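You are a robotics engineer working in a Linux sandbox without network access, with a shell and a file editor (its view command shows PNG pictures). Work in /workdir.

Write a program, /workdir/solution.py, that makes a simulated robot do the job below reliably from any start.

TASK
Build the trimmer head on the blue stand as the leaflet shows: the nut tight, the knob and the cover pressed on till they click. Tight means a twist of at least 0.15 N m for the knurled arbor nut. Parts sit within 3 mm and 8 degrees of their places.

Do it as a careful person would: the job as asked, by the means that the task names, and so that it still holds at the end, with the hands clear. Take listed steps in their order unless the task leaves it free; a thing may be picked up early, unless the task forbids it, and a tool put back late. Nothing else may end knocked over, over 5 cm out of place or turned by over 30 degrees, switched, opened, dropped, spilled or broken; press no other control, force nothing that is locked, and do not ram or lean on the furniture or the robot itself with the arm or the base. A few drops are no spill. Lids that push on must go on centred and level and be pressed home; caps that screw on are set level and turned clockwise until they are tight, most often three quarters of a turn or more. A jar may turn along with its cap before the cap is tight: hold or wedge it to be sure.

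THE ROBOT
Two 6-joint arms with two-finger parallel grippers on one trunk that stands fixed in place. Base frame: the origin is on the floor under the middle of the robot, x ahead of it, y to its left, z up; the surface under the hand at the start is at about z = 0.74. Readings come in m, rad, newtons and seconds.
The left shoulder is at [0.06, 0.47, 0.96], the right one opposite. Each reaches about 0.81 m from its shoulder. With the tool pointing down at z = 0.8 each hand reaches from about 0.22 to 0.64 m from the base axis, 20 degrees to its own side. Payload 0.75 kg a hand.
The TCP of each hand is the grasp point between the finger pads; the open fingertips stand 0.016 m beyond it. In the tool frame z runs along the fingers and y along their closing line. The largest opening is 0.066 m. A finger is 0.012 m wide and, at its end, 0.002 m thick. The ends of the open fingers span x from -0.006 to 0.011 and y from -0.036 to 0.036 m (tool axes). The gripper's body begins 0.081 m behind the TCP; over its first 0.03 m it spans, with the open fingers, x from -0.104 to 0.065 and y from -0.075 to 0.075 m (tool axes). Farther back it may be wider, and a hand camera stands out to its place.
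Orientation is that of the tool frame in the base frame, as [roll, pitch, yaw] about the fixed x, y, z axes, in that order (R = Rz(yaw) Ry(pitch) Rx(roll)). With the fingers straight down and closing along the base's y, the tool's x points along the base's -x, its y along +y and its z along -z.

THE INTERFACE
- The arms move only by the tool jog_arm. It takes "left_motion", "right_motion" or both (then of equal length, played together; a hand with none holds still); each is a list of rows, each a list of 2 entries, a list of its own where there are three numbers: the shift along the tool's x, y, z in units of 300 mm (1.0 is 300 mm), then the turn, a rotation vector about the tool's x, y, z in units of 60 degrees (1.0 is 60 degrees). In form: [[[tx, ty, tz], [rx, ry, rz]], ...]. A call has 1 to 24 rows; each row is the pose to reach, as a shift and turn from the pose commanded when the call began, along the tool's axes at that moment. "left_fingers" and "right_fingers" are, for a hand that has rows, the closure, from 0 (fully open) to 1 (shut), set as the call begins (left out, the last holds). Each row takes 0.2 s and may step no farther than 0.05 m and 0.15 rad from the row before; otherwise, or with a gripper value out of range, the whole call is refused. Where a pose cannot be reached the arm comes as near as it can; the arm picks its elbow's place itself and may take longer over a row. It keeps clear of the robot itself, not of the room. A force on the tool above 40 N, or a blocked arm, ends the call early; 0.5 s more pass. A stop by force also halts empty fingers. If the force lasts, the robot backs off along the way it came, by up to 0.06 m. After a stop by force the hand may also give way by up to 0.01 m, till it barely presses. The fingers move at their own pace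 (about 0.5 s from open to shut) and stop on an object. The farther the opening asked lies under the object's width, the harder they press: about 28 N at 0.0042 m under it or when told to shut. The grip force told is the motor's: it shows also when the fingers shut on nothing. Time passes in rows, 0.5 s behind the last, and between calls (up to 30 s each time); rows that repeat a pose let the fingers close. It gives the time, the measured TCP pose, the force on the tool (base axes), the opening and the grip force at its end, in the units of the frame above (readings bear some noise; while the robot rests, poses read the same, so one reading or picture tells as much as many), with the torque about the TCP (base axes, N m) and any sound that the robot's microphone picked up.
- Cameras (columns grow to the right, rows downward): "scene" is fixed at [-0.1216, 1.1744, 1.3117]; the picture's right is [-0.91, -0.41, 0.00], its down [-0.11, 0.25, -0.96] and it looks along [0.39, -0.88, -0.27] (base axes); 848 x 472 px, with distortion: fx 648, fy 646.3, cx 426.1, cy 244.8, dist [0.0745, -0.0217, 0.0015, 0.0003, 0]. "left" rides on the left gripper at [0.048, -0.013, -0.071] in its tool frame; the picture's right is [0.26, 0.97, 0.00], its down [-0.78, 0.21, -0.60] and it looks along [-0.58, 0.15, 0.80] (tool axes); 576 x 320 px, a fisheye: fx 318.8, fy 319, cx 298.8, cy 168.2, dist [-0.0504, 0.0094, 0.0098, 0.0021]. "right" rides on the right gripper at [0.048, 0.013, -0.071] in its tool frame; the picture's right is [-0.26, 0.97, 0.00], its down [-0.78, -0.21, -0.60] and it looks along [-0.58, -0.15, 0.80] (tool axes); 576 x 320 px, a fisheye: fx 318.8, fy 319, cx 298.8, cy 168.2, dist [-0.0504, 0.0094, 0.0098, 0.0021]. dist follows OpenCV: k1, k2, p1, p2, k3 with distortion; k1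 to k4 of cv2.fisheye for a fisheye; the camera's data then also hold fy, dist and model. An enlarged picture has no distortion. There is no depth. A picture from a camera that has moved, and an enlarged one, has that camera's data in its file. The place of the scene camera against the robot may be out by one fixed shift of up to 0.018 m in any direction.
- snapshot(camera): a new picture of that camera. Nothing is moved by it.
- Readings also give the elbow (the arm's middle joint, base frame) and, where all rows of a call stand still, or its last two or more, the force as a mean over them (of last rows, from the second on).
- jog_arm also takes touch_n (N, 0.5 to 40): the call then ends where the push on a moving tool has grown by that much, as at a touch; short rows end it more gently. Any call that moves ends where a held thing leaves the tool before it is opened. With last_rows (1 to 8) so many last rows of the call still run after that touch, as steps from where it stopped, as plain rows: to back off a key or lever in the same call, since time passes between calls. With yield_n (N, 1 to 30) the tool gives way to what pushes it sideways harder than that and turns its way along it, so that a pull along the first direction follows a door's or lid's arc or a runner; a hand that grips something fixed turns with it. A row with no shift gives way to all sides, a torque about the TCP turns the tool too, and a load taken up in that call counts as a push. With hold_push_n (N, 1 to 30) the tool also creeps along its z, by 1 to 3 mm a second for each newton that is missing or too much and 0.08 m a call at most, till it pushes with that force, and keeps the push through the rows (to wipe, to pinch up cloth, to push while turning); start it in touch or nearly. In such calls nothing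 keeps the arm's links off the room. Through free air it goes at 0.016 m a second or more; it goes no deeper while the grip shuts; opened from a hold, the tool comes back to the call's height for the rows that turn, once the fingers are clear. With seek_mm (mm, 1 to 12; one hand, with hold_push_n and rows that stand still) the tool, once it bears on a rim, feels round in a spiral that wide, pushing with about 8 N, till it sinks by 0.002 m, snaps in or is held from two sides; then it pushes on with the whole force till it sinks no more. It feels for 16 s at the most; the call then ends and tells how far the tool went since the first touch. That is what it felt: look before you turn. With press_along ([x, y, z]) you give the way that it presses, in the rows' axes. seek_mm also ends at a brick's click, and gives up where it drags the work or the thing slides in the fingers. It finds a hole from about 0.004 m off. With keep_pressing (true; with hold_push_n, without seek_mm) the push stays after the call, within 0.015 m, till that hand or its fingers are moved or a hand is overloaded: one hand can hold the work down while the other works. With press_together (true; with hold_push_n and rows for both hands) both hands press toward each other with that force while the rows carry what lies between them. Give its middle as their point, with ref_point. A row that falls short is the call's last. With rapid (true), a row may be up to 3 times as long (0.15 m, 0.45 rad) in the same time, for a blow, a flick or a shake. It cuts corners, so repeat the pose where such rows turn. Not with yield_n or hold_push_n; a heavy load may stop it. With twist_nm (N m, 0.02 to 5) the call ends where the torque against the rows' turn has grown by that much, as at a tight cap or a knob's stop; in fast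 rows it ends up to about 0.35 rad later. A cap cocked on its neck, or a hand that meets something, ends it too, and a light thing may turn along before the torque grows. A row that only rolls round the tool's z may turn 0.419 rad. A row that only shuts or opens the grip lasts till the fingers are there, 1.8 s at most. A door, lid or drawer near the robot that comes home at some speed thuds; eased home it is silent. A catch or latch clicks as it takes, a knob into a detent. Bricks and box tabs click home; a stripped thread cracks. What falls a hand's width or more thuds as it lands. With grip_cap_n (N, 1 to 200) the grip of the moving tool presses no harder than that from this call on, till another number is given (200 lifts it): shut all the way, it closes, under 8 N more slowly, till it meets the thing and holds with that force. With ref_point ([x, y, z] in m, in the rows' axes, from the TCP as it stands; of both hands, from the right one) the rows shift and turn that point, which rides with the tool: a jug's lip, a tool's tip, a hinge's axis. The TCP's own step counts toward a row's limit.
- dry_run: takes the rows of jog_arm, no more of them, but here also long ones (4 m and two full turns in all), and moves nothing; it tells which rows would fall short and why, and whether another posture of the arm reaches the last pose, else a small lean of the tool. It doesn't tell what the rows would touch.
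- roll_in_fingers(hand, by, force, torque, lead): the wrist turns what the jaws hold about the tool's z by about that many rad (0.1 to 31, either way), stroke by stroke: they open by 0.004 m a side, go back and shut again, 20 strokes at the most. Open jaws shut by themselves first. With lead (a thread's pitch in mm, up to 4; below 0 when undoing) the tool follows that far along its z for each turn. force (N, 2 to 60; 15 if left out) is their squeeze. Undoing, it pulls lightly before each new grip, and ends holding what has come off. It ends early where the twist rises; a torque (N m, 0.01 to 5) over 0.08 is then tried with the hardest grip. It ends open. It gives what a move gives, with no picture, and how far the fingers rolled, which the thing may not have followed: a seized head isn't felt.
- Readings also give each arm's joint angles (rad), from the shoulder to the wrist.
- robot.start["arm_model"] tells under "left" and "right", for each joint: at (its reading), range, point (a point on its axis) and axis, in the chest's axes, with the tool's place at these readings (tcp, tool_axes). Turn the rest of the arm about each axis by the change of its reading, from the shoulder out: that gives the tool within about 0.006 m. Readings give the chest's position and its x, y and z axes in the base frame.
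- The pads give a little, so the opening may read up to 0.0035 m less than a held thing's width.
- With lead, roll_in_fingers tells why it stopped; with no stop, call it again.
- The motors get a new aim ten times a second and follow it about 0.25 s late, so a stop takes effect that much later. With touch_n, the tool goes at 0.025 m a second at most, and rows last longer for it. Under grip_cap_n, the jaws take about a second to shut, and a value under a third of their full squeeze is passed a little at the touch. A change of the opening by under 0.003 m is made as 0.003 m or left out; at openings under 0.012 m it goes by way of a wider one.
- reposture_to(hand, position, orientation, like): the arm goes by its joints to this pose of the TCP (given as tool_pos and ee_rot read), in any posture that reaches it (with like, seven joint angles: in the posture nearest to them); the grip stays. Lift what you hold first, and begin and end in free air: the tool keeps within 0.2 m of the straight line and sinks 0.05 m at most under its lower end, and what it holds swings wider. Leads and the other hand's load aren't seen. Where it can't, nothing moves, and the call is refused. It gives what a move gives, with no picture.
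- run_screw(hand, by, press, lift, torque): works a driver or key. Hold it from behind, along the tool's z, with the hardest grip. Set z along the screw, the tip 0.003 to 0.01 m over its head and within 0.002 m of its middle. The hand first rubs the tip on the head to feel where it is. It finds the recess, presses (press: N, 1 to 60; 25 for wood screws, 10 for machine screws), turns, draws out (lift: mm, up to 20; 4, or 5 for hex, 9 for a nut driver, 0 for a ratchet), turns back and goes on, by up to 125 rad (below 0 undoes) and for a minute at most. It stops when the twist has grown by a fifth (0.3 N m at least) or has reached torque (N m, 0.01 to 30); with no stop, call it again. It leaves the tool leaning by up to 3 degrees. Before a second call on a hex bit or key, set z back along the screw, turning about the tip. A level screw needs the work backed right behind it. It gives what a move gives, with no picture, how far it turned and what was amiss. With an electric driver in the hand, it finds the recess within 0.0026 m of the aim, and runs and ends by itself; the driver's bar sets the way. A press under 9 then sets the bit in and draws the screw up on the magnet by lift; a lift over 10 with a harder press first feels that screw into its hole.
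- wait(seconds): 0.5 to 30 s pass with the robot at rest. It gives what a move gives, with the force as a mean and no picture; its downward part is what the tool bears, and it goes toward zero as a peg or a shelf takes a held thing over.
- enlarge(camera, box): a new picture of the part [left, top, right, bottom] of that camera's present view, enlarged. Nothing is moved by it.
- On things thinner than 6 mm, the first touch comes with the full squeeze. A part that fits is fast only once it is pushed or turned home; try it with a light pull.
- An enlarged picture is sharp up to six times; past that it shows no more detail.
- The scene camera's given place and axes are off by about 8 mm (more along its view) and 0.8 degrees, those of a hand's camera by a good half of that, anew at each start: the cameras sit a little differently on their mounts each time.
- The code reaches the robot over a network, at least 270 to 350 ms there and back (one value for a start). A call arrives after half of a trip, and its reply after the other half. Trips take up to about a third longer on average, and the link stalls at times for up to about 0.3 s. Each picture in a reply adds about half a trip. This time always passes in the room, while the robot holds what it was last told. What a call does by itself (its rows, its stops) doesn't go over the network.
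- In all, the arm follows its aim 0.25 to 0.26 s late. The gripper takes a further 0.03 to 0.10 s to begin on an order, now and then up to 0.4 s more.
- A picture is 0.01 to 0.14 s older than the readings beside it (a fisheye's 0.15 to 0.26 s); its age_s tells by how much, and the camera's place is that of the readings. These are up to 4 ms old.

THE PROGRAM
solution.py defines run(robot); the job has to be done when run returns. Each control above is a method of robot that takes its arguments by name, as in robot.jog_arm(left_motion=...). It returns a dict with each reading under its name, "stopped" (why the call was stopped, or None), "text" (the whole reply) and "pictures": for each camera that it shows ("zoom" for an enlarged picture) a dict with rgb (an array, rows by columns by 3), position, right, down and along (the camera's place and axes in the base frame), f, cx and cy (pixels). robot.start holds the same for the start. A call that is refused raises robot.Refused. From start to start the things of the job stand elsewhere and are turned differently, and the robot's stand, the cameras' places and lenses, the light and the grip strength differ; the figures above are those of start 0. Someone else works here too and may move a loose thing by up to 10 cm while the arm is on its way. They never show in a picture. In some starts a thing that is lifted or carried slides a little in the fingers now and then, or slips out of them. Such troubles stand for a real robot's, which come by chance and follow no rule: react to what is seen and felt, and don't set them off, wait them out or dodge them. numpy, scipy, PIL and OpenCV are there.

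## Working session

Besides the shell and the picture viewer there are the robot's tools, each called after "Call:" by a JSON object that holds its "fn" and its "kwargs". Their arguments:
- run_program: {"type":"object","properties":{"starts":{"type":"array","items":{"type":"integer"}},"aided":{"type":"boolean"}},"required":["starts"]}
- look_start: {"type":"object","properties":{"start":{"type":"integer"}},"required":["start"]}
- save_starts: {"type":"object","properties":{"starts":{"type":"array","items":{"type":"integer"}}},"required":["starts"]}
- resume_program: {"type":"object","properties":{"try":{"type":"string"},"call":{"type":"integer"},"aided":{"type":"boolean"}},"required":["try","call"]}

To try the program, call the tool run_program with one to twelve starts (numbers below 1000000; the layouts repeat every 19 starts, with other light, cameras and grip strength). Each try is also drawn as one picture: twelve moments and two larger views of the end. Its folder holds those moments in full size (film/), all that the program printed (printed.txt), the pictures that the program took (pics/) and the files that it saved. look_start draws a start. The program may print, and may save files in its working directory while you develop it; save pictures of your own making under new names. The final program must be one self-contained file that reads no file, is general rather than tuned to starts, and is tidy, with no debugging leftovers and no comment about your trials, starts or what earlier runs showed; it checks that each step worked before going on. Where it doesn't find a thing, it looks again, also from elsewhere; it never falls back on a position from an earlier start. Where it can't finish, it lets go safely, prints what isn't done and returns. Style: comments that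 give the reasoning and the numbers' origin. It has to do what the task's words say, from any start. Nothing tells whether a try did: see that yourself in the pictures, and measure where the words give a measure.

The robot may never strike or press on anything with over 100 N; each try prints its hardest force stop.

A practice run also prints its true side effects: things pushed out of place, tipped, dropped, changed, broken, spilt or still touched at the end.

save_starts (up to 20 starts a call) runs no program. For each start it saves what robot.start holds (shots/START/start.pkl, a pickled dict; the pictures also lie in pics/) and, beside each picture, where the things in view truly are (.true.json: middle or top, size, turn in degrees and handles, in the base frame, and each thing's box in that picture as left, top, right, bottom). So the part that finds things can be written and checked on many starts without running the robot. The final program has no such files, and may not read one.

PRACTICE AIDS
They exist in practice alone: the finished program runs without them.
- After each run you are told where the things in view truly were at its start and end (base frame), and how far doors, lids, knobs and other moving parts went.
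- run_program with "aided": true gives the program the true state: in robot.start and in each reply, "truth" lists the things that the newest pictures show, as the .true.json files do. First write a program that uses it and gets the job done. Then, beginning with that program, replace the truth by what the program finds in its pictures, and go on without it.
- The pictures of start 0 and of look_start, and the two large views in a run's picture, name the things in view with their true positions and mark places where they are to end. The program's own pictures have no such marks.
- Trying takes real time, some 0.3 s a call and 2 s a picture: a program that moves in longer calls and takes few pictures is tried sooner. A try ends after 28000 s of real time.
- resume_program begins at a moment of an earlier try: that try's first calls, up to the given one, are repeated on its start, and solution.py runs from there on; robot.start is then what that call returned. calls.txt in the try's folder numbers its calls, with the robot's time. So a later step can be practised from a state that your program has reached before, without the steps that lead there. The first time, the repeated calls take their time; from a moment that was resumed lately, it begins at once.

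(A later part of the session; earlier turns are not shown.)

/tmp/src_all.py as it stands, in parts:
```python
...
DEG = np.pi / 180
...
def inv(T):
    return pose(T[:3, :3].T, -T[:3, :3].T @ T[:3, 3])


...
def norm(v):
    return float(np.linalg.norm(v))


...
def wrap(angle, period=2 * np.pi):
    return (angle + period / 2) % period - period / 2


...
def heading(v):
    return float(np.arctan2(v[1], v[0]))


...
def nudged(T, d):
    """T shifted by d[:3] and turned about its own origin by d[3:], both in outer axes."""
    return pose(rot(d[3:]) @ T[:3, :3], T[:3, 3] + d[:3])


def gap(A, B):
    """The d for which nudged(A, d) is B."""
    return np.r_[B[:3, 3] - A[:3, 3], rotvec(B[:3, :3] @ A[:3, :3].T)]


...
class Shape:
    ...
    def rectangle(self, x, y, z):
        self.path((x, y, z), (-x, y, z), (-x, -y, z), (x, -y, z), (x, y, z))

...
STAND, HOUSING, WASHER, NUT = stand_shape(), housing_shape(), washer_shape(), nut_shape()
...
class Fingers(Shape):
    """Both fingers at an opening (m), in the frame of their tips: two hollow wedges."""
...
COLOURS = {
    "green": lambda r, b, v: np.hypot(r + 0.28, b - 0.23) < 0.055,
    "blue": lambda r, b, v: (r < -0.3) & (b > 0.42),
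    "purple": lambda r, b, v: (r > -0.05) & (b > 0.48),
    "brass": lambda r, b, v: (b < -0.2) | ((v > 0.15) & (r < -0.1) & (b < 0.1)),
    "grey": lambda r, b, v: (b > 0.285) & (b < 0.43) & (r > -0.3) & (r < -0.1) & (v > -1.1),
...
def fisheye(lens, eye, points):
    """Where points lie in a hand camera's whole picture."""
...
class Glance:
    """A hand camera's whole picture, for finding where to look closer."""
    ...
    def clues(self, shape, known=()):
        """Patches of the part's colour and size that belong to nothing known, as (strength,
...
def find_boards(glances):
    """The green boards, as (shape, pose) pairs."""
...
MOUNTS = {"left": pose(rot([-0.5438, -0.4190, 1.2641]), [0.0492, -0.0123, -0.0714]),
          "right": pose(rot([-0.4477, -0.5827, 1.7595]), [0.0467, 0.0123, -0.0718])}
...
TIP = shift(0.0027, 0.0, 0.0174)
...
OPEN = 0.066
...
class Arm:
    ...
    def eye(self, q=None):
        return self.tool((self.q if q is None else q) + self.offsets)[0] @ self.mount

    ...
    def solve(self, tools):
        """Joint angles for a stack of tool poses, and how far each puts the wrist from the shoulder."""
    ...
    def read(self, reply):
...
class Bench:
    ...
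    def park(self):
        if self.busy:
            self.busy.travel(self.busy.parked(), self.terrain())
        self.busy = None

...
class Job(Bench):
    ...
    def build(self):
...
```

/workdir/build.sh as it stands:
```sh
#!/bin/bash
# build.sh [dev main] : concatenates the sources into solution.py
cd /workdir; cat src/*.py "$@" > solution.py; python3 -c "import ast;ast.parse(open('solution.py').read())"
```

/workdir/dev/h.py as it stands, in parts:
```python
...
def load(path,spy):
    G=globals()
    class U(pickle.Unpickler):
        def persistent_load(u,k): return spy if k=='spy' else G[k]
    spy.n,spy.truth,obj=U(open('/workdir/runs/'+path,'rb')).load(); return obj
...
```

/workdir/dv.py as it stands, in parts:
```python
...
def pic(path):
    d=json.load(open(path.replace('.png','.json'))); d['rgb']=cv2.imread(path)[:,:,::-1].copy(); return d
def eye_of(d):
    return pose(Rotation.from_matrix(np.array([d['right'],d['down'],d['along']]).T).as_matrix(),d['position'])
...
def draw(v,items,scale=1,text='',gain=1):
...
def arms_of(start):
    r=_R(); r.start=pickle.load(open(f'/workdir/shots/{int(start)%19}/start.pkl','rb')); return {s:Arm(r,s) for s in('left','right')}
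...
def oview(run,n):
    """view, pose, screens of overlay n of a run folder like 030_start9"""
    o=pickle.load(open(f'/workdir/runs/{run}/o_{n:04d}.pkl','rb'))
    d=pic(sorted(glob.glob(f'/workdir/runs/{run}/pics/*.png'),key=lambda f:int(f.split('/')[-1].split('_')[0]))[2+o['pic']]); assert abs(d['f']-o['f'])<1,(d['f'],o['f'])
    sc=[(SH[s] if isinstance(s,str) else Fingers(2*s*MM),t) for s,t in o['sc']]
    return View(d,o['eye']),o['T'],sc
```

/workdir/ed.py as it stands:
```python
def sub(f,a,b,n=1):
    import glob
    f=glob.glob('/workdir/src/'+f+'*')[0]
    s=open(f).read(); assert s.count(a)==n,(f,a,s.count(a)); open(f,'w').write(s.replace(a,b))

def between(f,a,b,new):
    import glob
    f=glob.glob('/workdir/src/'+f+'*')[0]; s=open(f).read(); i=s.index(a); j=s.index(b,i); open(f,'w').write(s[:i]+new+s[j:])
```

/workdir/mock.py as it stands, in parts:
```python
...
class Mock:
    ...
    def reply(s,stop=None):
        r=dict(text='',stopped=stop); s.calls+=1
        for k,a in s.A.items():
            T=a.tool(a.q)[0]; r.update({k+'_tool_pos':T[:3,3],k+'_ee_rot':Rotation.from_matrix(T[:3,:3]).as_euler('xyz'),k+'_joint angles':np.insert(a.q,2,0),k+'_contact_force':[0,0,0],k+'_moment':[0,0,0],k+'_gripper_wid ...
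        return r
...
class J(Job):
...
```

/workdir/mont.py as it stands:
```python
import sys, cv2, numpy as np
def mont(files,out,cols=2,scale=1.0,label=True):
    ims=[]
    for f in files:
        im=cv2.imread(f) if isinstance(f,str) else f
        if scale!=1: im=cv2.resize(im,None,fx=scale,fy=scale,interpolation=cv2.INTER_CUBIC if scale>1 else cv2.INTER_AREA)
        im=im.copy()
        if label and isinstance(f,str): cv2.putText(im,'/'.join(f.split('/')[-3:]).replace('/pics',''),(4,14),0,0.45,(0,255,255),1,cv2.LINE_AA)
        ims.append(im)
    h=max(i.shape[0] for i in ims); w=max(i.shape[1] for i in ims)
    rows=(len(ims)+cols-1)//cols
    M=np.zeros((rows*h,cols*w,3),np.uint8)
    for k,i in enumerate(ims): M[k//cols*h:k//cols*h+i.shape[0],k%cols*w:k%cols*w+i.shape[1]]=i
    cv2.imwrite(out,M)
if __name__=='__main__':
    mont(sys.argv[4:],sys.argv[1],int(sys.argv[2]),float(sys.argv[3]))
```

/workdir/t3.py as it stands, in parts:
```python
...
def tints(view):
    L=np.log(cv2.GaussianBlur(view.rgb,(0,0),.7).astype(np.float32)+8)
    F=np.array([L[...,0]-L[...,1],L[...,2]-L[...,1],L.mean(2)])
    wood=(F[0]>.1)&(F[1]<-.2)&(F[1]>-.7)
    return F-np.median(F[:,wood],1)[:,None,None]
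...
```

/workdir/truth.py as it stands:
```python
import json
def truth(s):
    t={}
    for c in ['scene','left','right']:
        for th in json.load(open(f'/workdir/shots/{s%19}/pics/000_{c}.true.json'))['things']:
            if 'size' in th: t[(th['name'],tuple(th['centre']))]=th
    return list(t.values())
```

```bash
cd /workdir && for d in runs/03[45]_*; do echo ${d:5} $(grep boards $d/log.txt | sed 's/array//g; s/  */ /g' | cut -c1-130) $(grep -E "examine.* was" $d/log.txt | tail -1 | sed 's/  */ /g'| cut -c1-100); done; cat > t34.py <<'E'
from dv import *
ims=[]
for n in (199,201,214,216):
    v,T,sc=oview('035_start387',n); print(T[:3,3]); ims.append(draw(v,[(WASHER,T,sc)],.7))
for f in sorted(glob.glob('runs/035_start387/o_00*.pkl')):
    o=pickle.load(open(f,'rb'))
    if o['name']=='washer': print(f,o['T'][:3,3])
cv2.imwrite('m.png',np.hstack(ims))
E
python3 t34.py
```

```text
034_start209 [75 189] boards [(([218.4, 177.8]), ([ 368.7, -201. ]), 81), (([218.2, 178.6]), ([460.4, 262.6]), 65)] [([0.458, 0.272, 0.748], -1 [63 150] examine [436. 346. 746.5] was0.82/179 spr0.16/210 spr0.15/204 spr0.19/109 spr0.20/117 err [
034_start210 [77 201] boards [(([202., 178.]), ([ 428., -204.]), 90), (([217.6, 178.6]), ([444.7, 248.4]), 88)] [([0.444, 0.247, 0.748], -92.0) [63 155] examine [392. 314. 746.5] was0.87/173 spr0.17/202 spr0.15/187 spr0.18/137 spr0.19/139 err [
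034_start211 [86 220] boards [(([216.3, 176.9]), ([ 268.4, -346.2]), 65), (([218.4, 179.3]), ([500.4, 47.6]), 59)] [([0.492, 0.05, 0.748], -120 [65 153] examine [484. 128. 746.5] was0.79/183 spr0.15/209 spr0.15/206 spr0.19/111 spr0.19/115 err [
034_start212 [77 200] boards [(([177.5, 220.6]), ([450.9, 207.5]), 3), (([177.5, 217.5]), ([ 479.8, -250.4]), 4)] [([0.455, 0.205, 0.748], -86. [63 156] examine [390. 268. 746.5] was0.85/177 spr0.16/204 spr0.16/204 spr0.18/176 spr0.20/176 err [
034_start214 [78 195] boards [(([177.1, 219.3]), ([435.3, 293.8]), 14), (([175.9, 219.9]), ([ 562.7, -155.1]), 10)] [([0.438, 0.287, 0.748], -7 [64 151] examine [366. 344. 746.5] was0.83/174 spr0.15/204 spr0.16/199 spr0.18/165 spr0.20/168 err [
034_start215 [93 255] boards [(([219.8, 177.7]), ([ 318.3, -283.5]), 80), (([219. , 177.7]), ([404.6, 154.1]), 84)] [([0.41, 0.154, 0.748], -96 [63 148] examine [356. 222. 746.5] was0.84/172 spr0.15/202 spr0.14/203 spr0.21/115 spr0.21/127 err [
034_start216 [78 207] boards [(([179.1, 219.5]), ([418.8, 228.4]), 12), (([178.5, 220.5]), ([ 520.6, -230.5]), 18)] [([0.422, 0.23, 0.748], -78 [63 155] examine [352. 280. 746.5] was0.80/176 spr0.14/205 spr0.14/202 spr0.17/174 spr0.16/169 err [
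034_start217 [82 209] boards [(([217.9, 178.3]), ([ 460.4, -250.1]), 80), (([219.9, 176.7]), ([539.8, 203.8]), 80)] [([0.541, 0.199, 0.748], -1 [69 168] examine [498. 278. 746.5] was0.84/175 spr0.15/207 spr0.15/202 spr0.19/138 spr0.18/130 err [
034_start225 [86 234] boards [(([219.4, 177.8]), ([ 377.8, -303.8]), 75), (([220. , 178.1]), ([444.4, 140.7]), 78)] [([0.383, -0.303, 0.744], - [63 153] examine [402. 216. 746.5] was0.84/177 spr0.14/203 spr0.15/201 spr0.17/105 spr0.17/120 err [
034_start226 [77 204] boards [(([219.9, 178.5]), ([ 368.8, -309.9]), 87), (([218.7, 178.3]), ([395.2, 149.1]), 87)] [([0.396, 0.146, 0.748], -9 [63 159] examine [342. 216. 746.5] was0.85/178 spr0.14/202 spr0.14/195 spr0.18/90 spr0.18/88 err [-1
034_start242 [80 211] boards [(([218.8, 181.4]), ([ 416.9, -178.1]), 59), (([225.4, 178.6]), ([643.3, 209.9]), 58)] [([0.648, 0.213, 0.748], -1 [66 164] examine [632. 296. 746.5] was0.88/176 spr0.15/201 spr0.14/203 spr0.18/164 spr0.21/155 err [
034_start261 [78 203] boards [(([214.1, 181.6]), ([ 423.1, -172. ]), 58), (([220. , 181.4]), ([647. , 216.8]), 58)] [([0.648, 0.213, 0.748], -1 [63 156] examine [634. 302. 746.5] was0.84/174 spr0.14/201 spr0.13/202 spr0.16/107 spr0.16/123 err [
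035_start380 [75 201] boards [(([211.1, 178. ]), ([ 369.8, -198.6]), 81), (([218. , 178.8]), ([461.9, 262.1]), 65)] [] [63 159] examine [436. 346. 746.5] was0.83/176 spr0.14/209 spr0.13/211 spr0.18/106 spr0.18/119 yes
035_start381 [77 207] boards [(([218., 178.]), ([ 432., -210.]), 90), (([217.5, 177.2]), ([448.5, 249.5]), 88)] [] [63 157] examine [394. 316. 746.5] was0.82/180 spr0.14/201 spr0.14/205 spr0.18/134 spr0.19/116 yes
035_start382 [85 229] boards [(([218.2, 176.3]), ([ 266.7, -345.6]), 62), (([219. , 180.4]), ([498.2, 48.6]), 59)] [] [64 156] examine [484. 132. 746.5] was0.84/177 spr0.15/199 spr0.17/195 spr0.20/166 spr0.20/153 yes
035_start383 [77 203] boards [(([176.8, 216.4]), ([449.1, 209. ]), 3), (([150. , 192.8]), ([ 470.9, -210.9]), 39)] [] [63 155] examine [390. 268. 746.5] was0.84/177 spr0.14/207 spr0.14/202 spr0.17/135 spr0.18/132 yes
035_start384 [84 241] boards [(([176.6, 220.2]), ([500.6, 280.3]), 4), (([216., 174.]), ([ 498., -173.]), 90)] [] [64 162] examine [440. 352. 746.5] was0.84/180 spr0.13/206 spr0.15/196 spr0.17/97 spr0.17/102 yes
035_start385 [78 206] boards [(([178.2, 221.1]), ([442.6, 291.7]), 14), (([177.1, 218.2]), ([ 567.1, -160.6]), 10)] [] [64 158] examine [372. 340. 746.5] was0.81/178 spr0.14/210 spr0.13/204 spr0.16/146 spr0.21/143 yes
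035_start387 [90 270] boards [(([134.5, 230. ]), ([435.8, 224.4]), 60), (([ 96.4, 264.6]), ([ 519. , -233.1]), 49)] [] [63 159] examine [350. 280. 746.5] was0.83/177 spr0.14/206 spr0.15/201 spr0.19/166 spr0.18/162 yes
035_start388 [78 204] boards [(([218. , 178.1]), ([ 461.6, -247.8]), 80), (([218.3, 176.5]), ([538.2, 205.7]), 80)] [] [65 160] examine [496. 278. 746.5] was0.83/177 spr0.17/205 spr0.15/192 spr0.18/164 spr0.19/157 yes
035_start393 [77 211] boards [(([218., 176.]), ([ 431., -188.]), 90), (([218.2, 177.4]), ([431.5, 257.5]), 88)] [] [63 161] examine [378. 322. 746.5] was0.86/179 spr0.15/203 spr0.16/199 spr0.17/117 spr0.18/113 yes
035_start394 [78 212] boards [(([213.6, 177.6]), ([ 425.5, -171.5]), 59), (([220.4, 179.2]), ([646.2, 216.3]), 59)] [] [63 160] examine [634. 300. 746.5] was0.87/174 spr0.12/201 spr0.13/199 spr0.17/164 spr0.17/169 yes
035_start396 [85 230] boards [(([218.2, 179. ]), ([ 376.9, -304.8]), 75), (([220.9, 178.2]), ([444.3, 139.8]), 78)] [] [65 160] examine [404. 214. 746.5] was0.84/184 spr0.15/201 spr0.15/203 spr0.19/138 spr0.19/138 yes
035_start398 [76 206] boards [(([177.6, 219.5]), ([382.3, 250.1]), 12), (([176.6, 220.3]), ([ 478.9, -198.4]), 12)] [] [64 163] examine [314. 300. 746.5] was0.84/180 spr0.16/208 spr0.16/205 spr0.16/180 spr0.18/181 yes
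[0.349  0.2797 0.7566]
[0.3495 0.2796 0.7572]
[0.3494 0.2803 0.7568]
[0.3493 0.2801 0.7568]
runs/035_start387/o_0063.pkl [0.3485 0.2763 0.7568]
```

View /workdir/m.png

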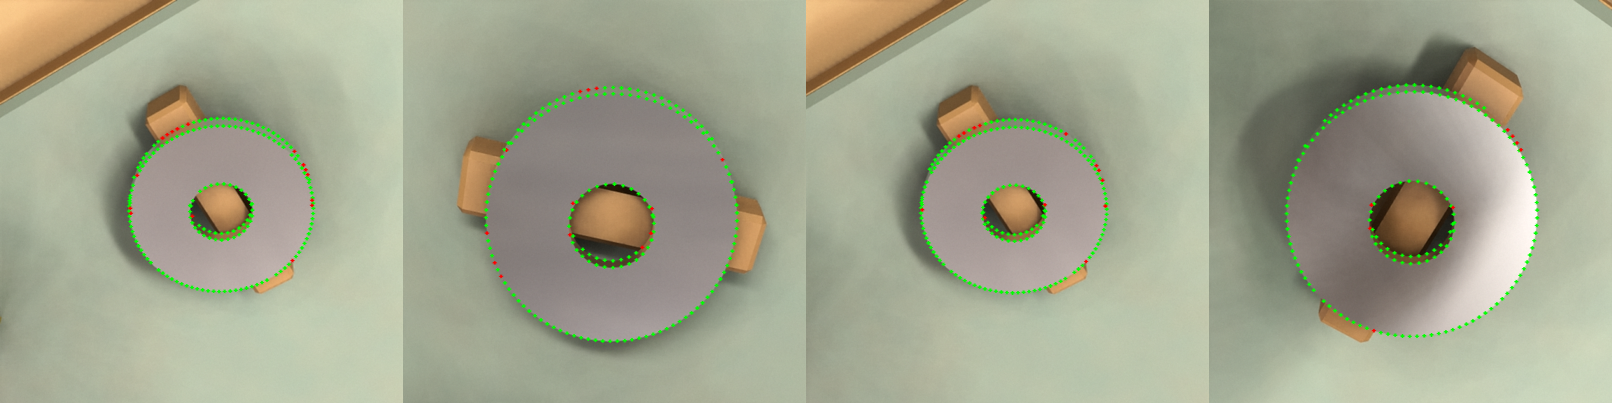

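```bash
cd /workdir && cat > t35.py <<'E'
from dv import *
import re
def glances(run,k=7):
    L=[int(m) for m in re.findall(r'glance pic (\d+)',open(f'runs/{run}/log.txt').read().split('examine')[0])][-6:]
    F=sorted(glob.glob(f'/workdir/runs/{run}/pics/*.png'),key=lambda f:int(f.split('/')[-1].split('_')[0]))
    out=[]
    for n in L:
        d=pic(F[2+n]); e=eye_of(d); side='left' if 'left' in F[2+n] else 'right'
        out.append(Glance(d,e,[(Fingers(OPEN),e@inv(MOUNTS[side])@TIP)]))
    return out
if __name__=='__main__':
    rows=[]
    for run in '035_start387','035_start383':
        G=glances(run)
        for g in G[0],G[3]:
            r,b,v=g.tints; im=g.lens['rgb'][:,:,::-1].copy(); m=COLOURS['green'](r,b,v); im2=im.copy(); im2[m]=(0,255,0)
            h=np.histogram2d(b.ravel(),r.ravel(),(320,400),((-.6,.68),(-.8,.8)))[0]; h=cv2.cvtColor(np.clip(np.log1p(h)*60,0,255).astype(np.uint8),cv2.COLOR_GRAY2BGR)
            cv2.circle(h,(int((-.28+.8)*250),int((.23+.6)*250)),int(.055*250),(0,255,0))
            cv2.rectangle(h,(int((-.3+.8)*250),int((.285+.6)*250)),(int((-.1+.8)*250),int((.43+.6)*250)),(0,0,255))
            rows.append(np.hstack([im,im2,h]))
    cv2.imwrite('m.png',np.vstack(rows))
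E
python3 t35.py
```

```text
(no output)
```

View /workdir/m.png

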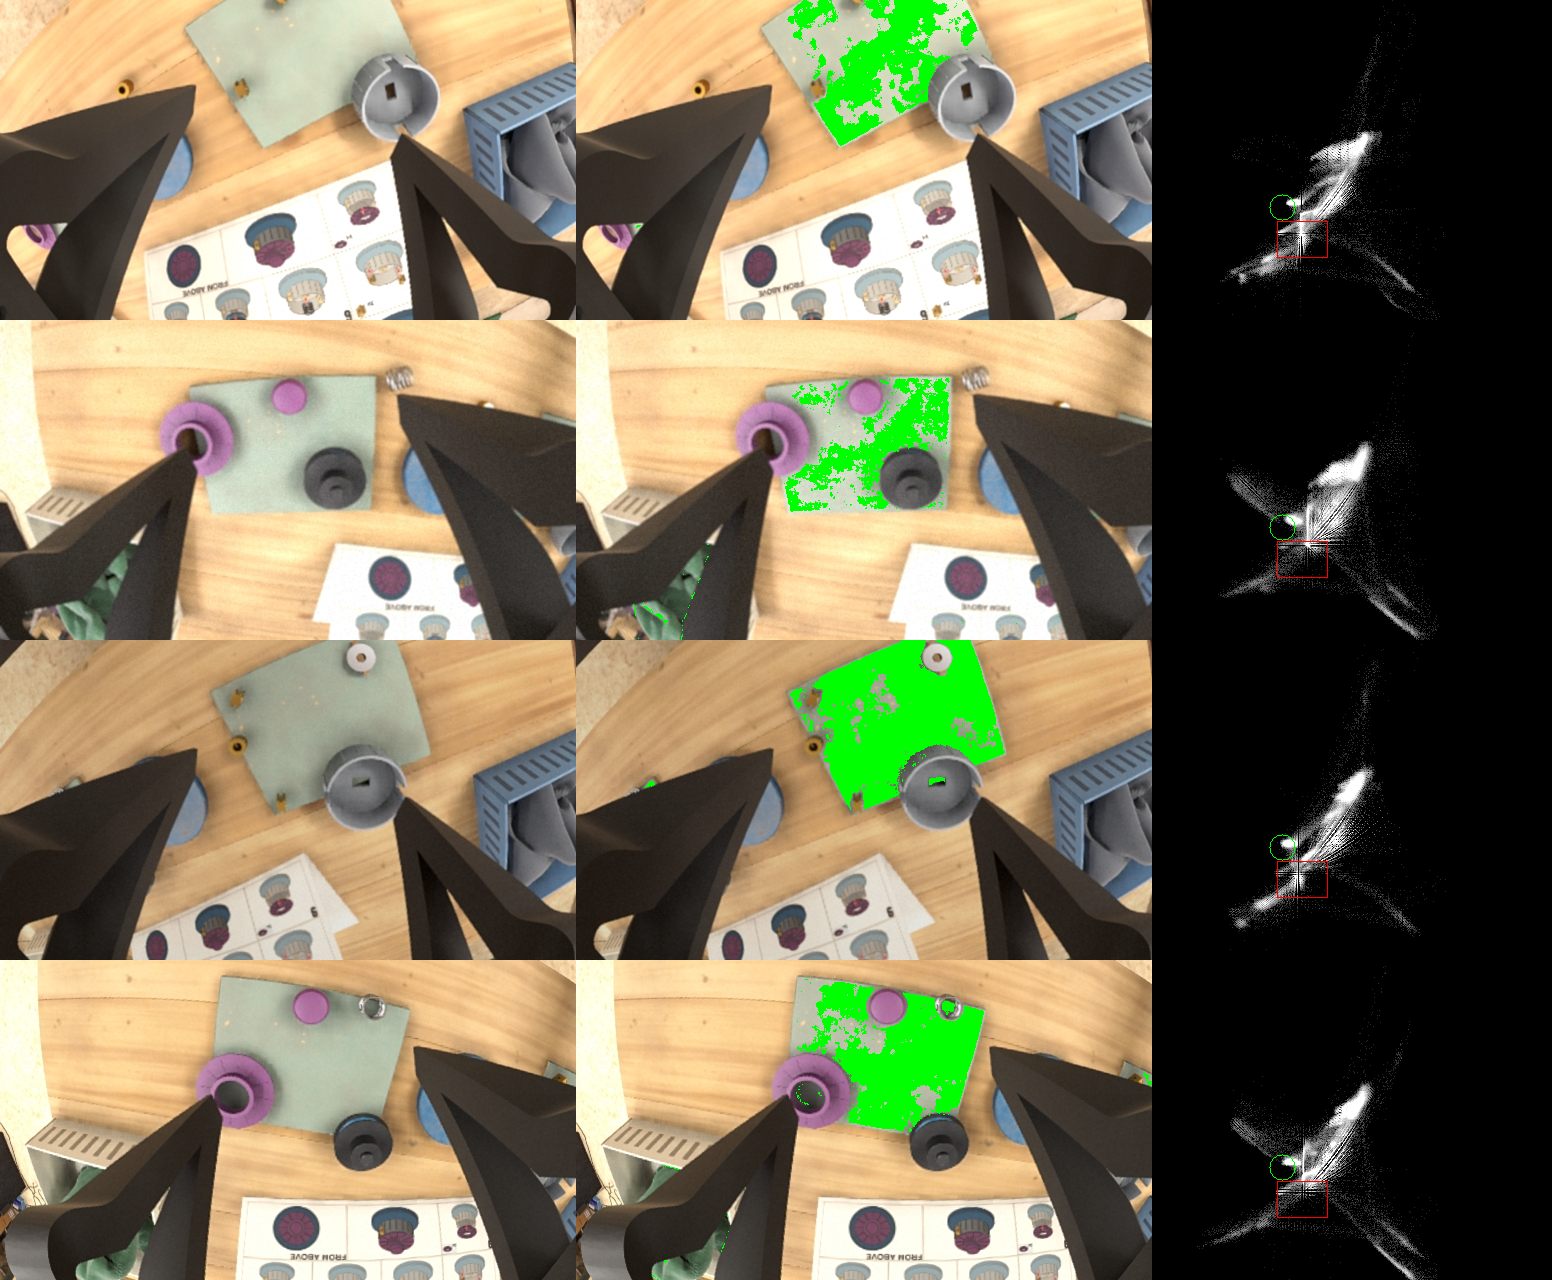

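```bash
cd /workdir && cat > t36.py <<'E'
from t35 import *
data=[]
for d in sorted(glob.glob('runs/03[2345]_*')):
    run=d[5:]; n=int(run.split('start')[1])
    try: G=glances(run)
    except Exception as e: print(run,e); continue
    for g in G:
        rgb=g.lens['rgb']; log=np.log(cv2.GaussianBlur(rgb,(0,0),.6).astype(np.float32)+8)
        t=np.array([log[...,0]-log[...,1],log[...,2]-log[...,1],log.mean(2)])
        vals={}
        for th in truth(n%19):
            nm=th['name'].split()[-1]; c=np.array(th['centre'])
            if nm=='board': P=c+np.random.uniform(-.06,.06,(400,3))*[1,1,0]
            elif nm=='housing': P=c+np.random.uniform(-.02,.02,(400,3))*[1,1,0]
            elif nm in('cover','spool'): P=c+np.random.uniform(-.03,.03,(400,3))*[1,1,0]*(1.2 if nm=='cover' else .5)
            elif nm=='knob': P=c+np.random.uniform(-.008,.008,(400,3))
            else: continue
            uv=fisheye(g.lens,g.eye,P).astype(int); uv=uv[(uv>=0).all(1)&(uv<[576,320]).all(1)]; uv=uv[g.free[uv[:,1],uv[:,0]]>0]
            if len(uv)>330: vals[nm]=np.median(t[:,uv[:,1],uv[:,0]],1)
        wood=(t[0]>.1)&(t[1]<-.2)&(t[1]>-.7); refs={}
        refs['old']=np.median(t[:,wood],1)
        for lim in 250,240,225:
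            w=wood&(rgb.max(2)<lim)&(g.free>0); refs[lim]=np.r_[np.median(t[:2,w],1),refs['old'][2]] if w.sum()>100 else np.full(3,np.nan); refs['n',lim]=w.mean()
        data.append((run,vals,refs))
pickle.dump(data,open('col.pkl','wb'))
np.set_printoptions(precision=3)
for nm in 'board','housing','spool','knob':
  for k in 'old',250,240,225:
    A=np.array([v[nm]-r[k] for _,v,r in data if nm in v]); print(nm,k,len(A),np.isnan(A[:,0]).sum(),*np.nanpercentile(A,[0,2,50,98,100],axis=0).T[:3 if k=='old' else 2])
for lim in 250,240,225: print(np.percentile([r['n',lim] for _,v,r in data],[0,2,10,50]))
E
python3 t36.py
```

```text
board old 263 0 [-0.28  -0.277 -0.26  -0.223 -0.198] [0.185 0.196 0.221 0.249 0.278] [-0.306 -0.241  0.01   0.131  0.203]
board 250 263 0 [-0.284 -0.279 -0.263 -0.233 -0.215] [0.188 0.199 0.224 0.253 0.287]
board 240 263 0 [-0.287 -0.28  -0.264 -0.24  -0.22 ] [0.188 0.2   0.226 0.256 0.289]
board 225 263 0 [-0.292 -0.281 -0.267 -0.243 -0.219] [0.196 0.202 0.23  0.259 0.284]
housing old 133 0 [-0.256 -0.252 -0.237 -0.204 -0.195] [0.299 0.312 0.347 0.37  0.374] [-0.656 -0.593 -0.373 -0.179 -0.154]
housing 250 133 0 [-0.26  -0.255 -0.24  -0.217 -0.199] [0.312 0.314 0.351 0.375 0.379]
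housing 240 133 0 [-0.261 -0.255 -0.241 -0.22  -0.2  ] [0.311 0.314 0.353 0.375 0.379]
housing 225 133 0 [-0.264 -0.256 -0.243 -0.222 -0.208] [0.314 0.319 0.355 0.377 0.379]
spool old 184 0 [-0.425 -0.245 -0.191 -0.042  0.077] [0.056 0.2   0.319 0.418 0.552] [-1.553 -1.293 -0.824  0.139  0.237]
spool 250 184 0 [-0.425 -0.247 -0.193 -0.044  0.074] [0.057 0.204 0.323 0.42  0.557]
spool 240 184 0 [-0.425 -0.248 -0.194 -0.044  0.074] [0.057 0.205 0.324 0.423 0.557]
spool 225 184 0 [-0.428 -0.249 -0.197 -0.045  0.074] [0.057 0.207 0.329 0.425 0.558]
knob old 133 0 [-0.268 -0.256  0.206  0.279  0.288] [-0.006  0.003  0.608  0.711  0.721] [-0.793 -0.719 -0.226  0.065  0.218]
knob 250 133 0 [-0.27  -0.256  0.198  0.277  0.282] [-0.005  0.005  0.612  0.716  0.727]
knob 240 133 0 [-0.27  -0.256  0.197  0.276  0.282] [-0.005  0.005  0.613  0.719  0.728]
knob 225 133 0 [-0.27  -0.256  0.196  0.269  0.281] [-0.003  0.006  0.619  0.72   0.729]
[0.069 0.125 0.215 0.289]
[0.052 0.095 0.165 0.278]
[0.034 0.058 0.099 0.253]
```

```bash
cd /workdir && cat > e3.py <<'E'
from ed import sub, between
sub('25','np.hypot(r + 0.28, b - 0.23) < 0.055','np.hypot(r + 0.265, b - 0.225) < 0.06')
sub('25','''        wood = (tints[0] > 0.1) & (tints[1] < -0.2) & (tints[1] > -0.7)
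''','''        unclipped = picture["rgb"].max(2) < 235
        wood = (tints[0] > 0.1) & (tints[1] < -0.2) & (tints[1] > -0.7) & unclipped
''')
sub('25','wood.mean() > 0.03','wood.mean() > 0.015')
E
PYTHONPATH=. python3 e3.py; cat > t37.py <<'E'
from t35 import *
for d in sorted(glob.glob('runs/03[12345]_*')):
    run=d[5:]; n=int(run.split('start')[1]); G=glances(run); B=find_boards(G); out=[]
    tb=[t for t in truth(n%19) if 'board' in t['name']]
    for sh,T in B:
        s=np.array(sh.boxes[0][1][:2])*2; t=min(tb,key=lambda t:norm(T[:3,3]-t['centre'])); a=heading(T[:,np.argmax(s)])/DEG
        e=np.array([s.max()-219,s.min()-179,wrap(a-t['yaw'],180)])
        if (np.abs(e)>[10,10,4]).any(): out.append(f"{e.round()} at {T[:2,3].round(2)} d{norm(T[:3,3]-t['centre'])*1e3:.0f}")
    # rank of the true clue
    for th in truth(n%19):
        sh=SH.get(th['name'].split()[-1])
        if sh and sh is not STAND:
            cl=[c for g in G for c in g.clues(sh)]; good=max([s for s,p in cl if norm((p-th['centre'])[:2])<max(.022,.8*sh.radius)],default=0)
            if good<.1: out.append(f'{sh.name}:{good:.2f}')
    if out or len(B)!=2: print(run,len(B),*out)
E
python3 t37.py
```

```text
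031_start1 2 [11. 20.  8.] at [0.42 0.24] d24 [47. 49. 89.] at [ 0.45 -0.21] d27 eyelet:0.00 washer:0.00
031_start11 2 [39.  8.  0.] at [0.38 0.18] d15 [27.  4. -1.] at [ 0.42 -0.28] d10
031_start12 2 [37. 11. -4.] at [ 0.36 -0.42] d12 [37.  8. -1.] at [0.49 0.04] d13
031_start13 2 [23. 12.  3.] at [ 0.42 -0.19] d9 [29. 10. -2.] at [0.42 0.25] d13
031_start17 2 [ 26. -37.  23.] at [ 0.38 -0.32] d14
031_start3 2 [15.  9.  3.] at [0.45 0.18] d26
031_start4 2 [33. -1.  1.] at [ 0.5  -0.16] d19 [33. 12. -0.] at [0.51 0.28] d9
031_start7 2 [12.  4. -3.] at [0.41 0.23] d12 [11. 51. -0.] at [ 0.52 -0.23] d9
031_start8 2 [28. 22. -0.] at [0.53 0.19] d13
031_start9 2 [11.  8. -3.] at [ 0.36 -0.39] d12 [ 6. 15.  0.] at [0.44 0.06] d14
032_start1 2 [48. 49. 87.] at [ 0.45 -0.21] d29 [11. 20.  8.] at [0.42 0.24] d25 eyelet:0.00 washer:0.00
032_start12 2 [38.  9. -3.] at [ 0.36 -0.42] d12 [39.  7. -1.] at [0.49 0.05] d13
032_start14 2 [-17.  -4.  -4.] at [ 0.43 -0.18] d12 [ 5. 33.  0.] at [0.64 0.17] d43 eyelet:0.00 eyelet:0.00 washer:0.00 nut:0.00
032_start16 2 [16. 41. -5.] at [ 0.39 -0.32] d16 [20. -0. -1.] at [0.45 0.14] d10
032_start17 2 [ 26. -37.  23.] at [ 0.38 -0.32] d14
032_start2 2 [39. 28. -2.] at [0.49 0.06] d10
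032_start3 2 [17.  9.  3.] at [0.45 0.18] d26
032_start6 2 [ 5. 16. -3.] at [0.43 0.15] d20 washer:0.00
032_start7 2 [12.  6. -3.] at [0.41 0.22] d12 [11. 50. -0.] at [ 0.52 -0.23] d9
032_start8 2 [28. 21. -1.] at [0.53 0.19] d13
033_start194 2 [17.  5.  1.] at [ 0.5  -0.18] d4 [17.  9.  0.] at [0.51 0.28] d10
033_start199 2 [15. 10. -3.] at [ 0.36 -0.39] d14 [10. 11.  0.] at [0.44 0.07] d15
033_start200 2 [13. -3. -0.] at [ 0.38 -0.18] d30 [34. 22. -5.] at [0.46 0.29] d13 washer:0.00
033_start201 2 [46. 10.  0.] at [0.38 0.18] d12 [45.  8. -2.] at [ 0.42 -0.27] d12 washer:0.00
033_start202 2 [29.  7. -3.] at [ 0.36 -0.42] d17
033_start203 2 [26.  6. -2.] at [0.42 0.25] d14 [37.  3.  2.] at [ 0.42 -0.19] d6
033_start204 2 [11. 22. -3.] at [ 0.42 -0.2 ] d23 [12. 32. -0.] at [0.64 0.17] d45 eyelet:0.00 eyelet:0.00 washer:0.00 nut:0.00
033_start205 2 [13.  9.  1.] at [0.39 0.28] d23 [27.  2. -2.] at [ 0.39 -0.19] d29
033_start208 2 [11. 36.  1.] at [ 0.49 -0.2 ] d5
033_start219 2 [13. -1. -1.] at [ 0.39 -0.18] d24 [20. 18. -4.] at [0.47 0.29] d12 washer:0.00 knob:0.00
033_start223 2 [ 0. 23.  3.] at [0.64 0.18] d39 eyelet:0.00 washer:0.00
033_start227 2 [12. 40.  2.] at [ 0.48 -0.2 ] d7
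034_start209 2 spring:0.00 knob:0.00
034_start210 2 [ 31.  40. -72.] at [ 0.43 -0.19] d23 [ 6. 13.  7.] at [0.43 0.24] d21
034_start211 2 [ 3. 19. 30.] at [ 0.28 -0.33] d23 [19. 39. -1.] at [0.5  0.06] d11 washer:0.00
034_start212 2 [17. 12.  4.] at [0.45 0.18] d27 eyelet:0.00 washer:0.00
034_start214 2 [19.  1.  2.] at [0.43 0.27] d21
034_start215 2 [ 9. 16. -3.] at [0.42 0.15] d17
034_start216 2 [16. 39.  0.] at [ 0.52 -0.23] d6
034_start217 2 [30. 25.  1.] at [0.53 0.19] d15
034_start225 2 [14. 53. 86.] at [ 0.39 -0.31] d8
034_start242 2 eyelet:0.00 eyelet:0.00 washer:0.00 nut:0.00
034_start261 2 [10. 11. -3.] at [ 0.43 -0.2 ] d23 [ 5. 33.  1.] at [0.64 0.17] d42 eyelet:0.00 eyelet:0.00 washer:0.00 nut:0.00
035_start380 3 [ 19. -68.  53.] at [ 0.3  -0.64] d453
035_start381 2 [ 40.  29. -72.] at [ 0.43 -0.19] d19 [ 8. 13.  6.] at [0.42 0.25] d24
035_start382 2 [ 2. 13. 28.] at [ 0.28 -0.33] d28 [19. 46. -1.] at [0.5  0.05] d9
035_start383 2 [13.  6.  4.] at [0.45 0.18] d24
035_start384 2 [22. 10.  0.] at [0.51 0.28] d9 [25.  1.  1.] at [ 0.5  -0.17] d10
035_start385 2 [15. -2.  2.] at [0.43 0.27] d20
035_start387 2 [12. 19.  0.] at [0.42 0.23] d8 [ 9. 39.  1.] at [ 0.53 -0.23] d6
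035_start388 2 [37. 23. -0.] at [0.53 0.19] d14
035_start393 2 [28.  1. -1.] at [0.42 0.25] d14 [41.  3.  3.] at [ 0.42 -0.19] d5
035_start394 2 [ 2. 38.  0.] at [0.64 0.18] d37 eyelet:0.00 eyelet:0.00 washer:0.00 nut:0.00
035_start396 2 [24. 52. -4.] at [ 0.39 -0.31] d10 [11. -2. -1.] at [0.44 0.14] d11
035_start398 2 [16. 10. -3.] at [0.38 0.24] d13 [22. 40.  7.] at [ 0.49 -0.2 ] d5
```

```bash
cd /workdir && python3 - <<'E'
s=open('t35.py').read()
s=s.replace('''    out=[]
    for n in L:''','''    out=[]; A=arms_of(run.split('start')[1]); obs={'left':[],'right':[]}
    qof=lambda side,e:A[side].solve((e@inv(MOUNTS[side]))[None])[0][0]
    for f in sorted(glob.glob(f'runs/{run}/o_*.pkl')):
        o=pickle.load(open(f,'rb'))
        if o['pic']>L[-1] and 2+o['pic']<len(F):
            j=json.load(open(F[2+o['pic']].replace('.png','.json'))); e=eye_of(j); side='left' if (inv(o['sc'][0][1])@o['eye'])[1,3]<0 else 'right'
            if len(obs[side])<14 and abs(j['f']-o['f'])<1: obs[side].append((qof(side,e),o['eye']))
    for side,a in A.items():
        def res(x):
            a.offsets=x[:6]; a.mount=nudged(MOUNTS[side],x[6:]); return np.r_[x*.01,np.concatenate([gap(a.eye(q),e)*[1,1,1,.3,.3,.3] for q,e in obs[side]])]
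        res(least_squares(res,np.zeros(12)).x)
    for n in L:''').replace("        out.append(Glance(d,e,","        e=A[side].eye(qof(side,e)); out.append(Glance(d,e,")
open('t35.py','w').write(s)
E
python3 t37.py
```

```text
032_start14 2 [-16.   3.   1.] at [ 0.43 -0.17] d10
032_start2 2 [-4. -1.  6.] at [ 0.27 -0.35] d8
034_start211 2 [-4. -1.  8.] at [ 0.27 -0.35] d10
034_start242 2 [12. -0.  0.] at [0.64 0.21] d11
035_start380 3 [-44. -32.  88.] at [ 0.27 -0.67] d488
035_start382 2 [-2. -2.  4.] at [ 0.27 -0.35] d10
```

```bash
cd /workdir && sed -i "s/k+'_gripper_width':s.w\[k\]})/k+'_gripper_width':s.w[k],k+'_finger_force':0})/" mock.py && cat > hookcheck.py <<'E'
import mock
from mock import *
exec(open('dev/log.py').read(),mock.G); mock.G['_S'].f=open('/tmp/hook.log','w')
r=Mock(0); j=J(r); j.n=0
try: j.build(); j.park()
except Trouble as e: print('TROUBLE',e)
print('\nleft',len(j.loose))
E
python3 hookcheck.py && ./build.sh dev/log.py
```

```text
 [shove l20°55 [-0.  0.]] hou:l10°49>10°51 was:l10°37>10°51 nut:l10°46>10°51 eye:l0°35F_0°44 eye:l45°46F_45°38 eye:l0°48>0°52 eye:l10°50>10°56 spr:r30°41>30°53 spo:r30°43>30°53 kno:l20°55>20°48 cov:r30°39>30°53 [shove l6°46 [ 0. -0.]]
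left 0
```

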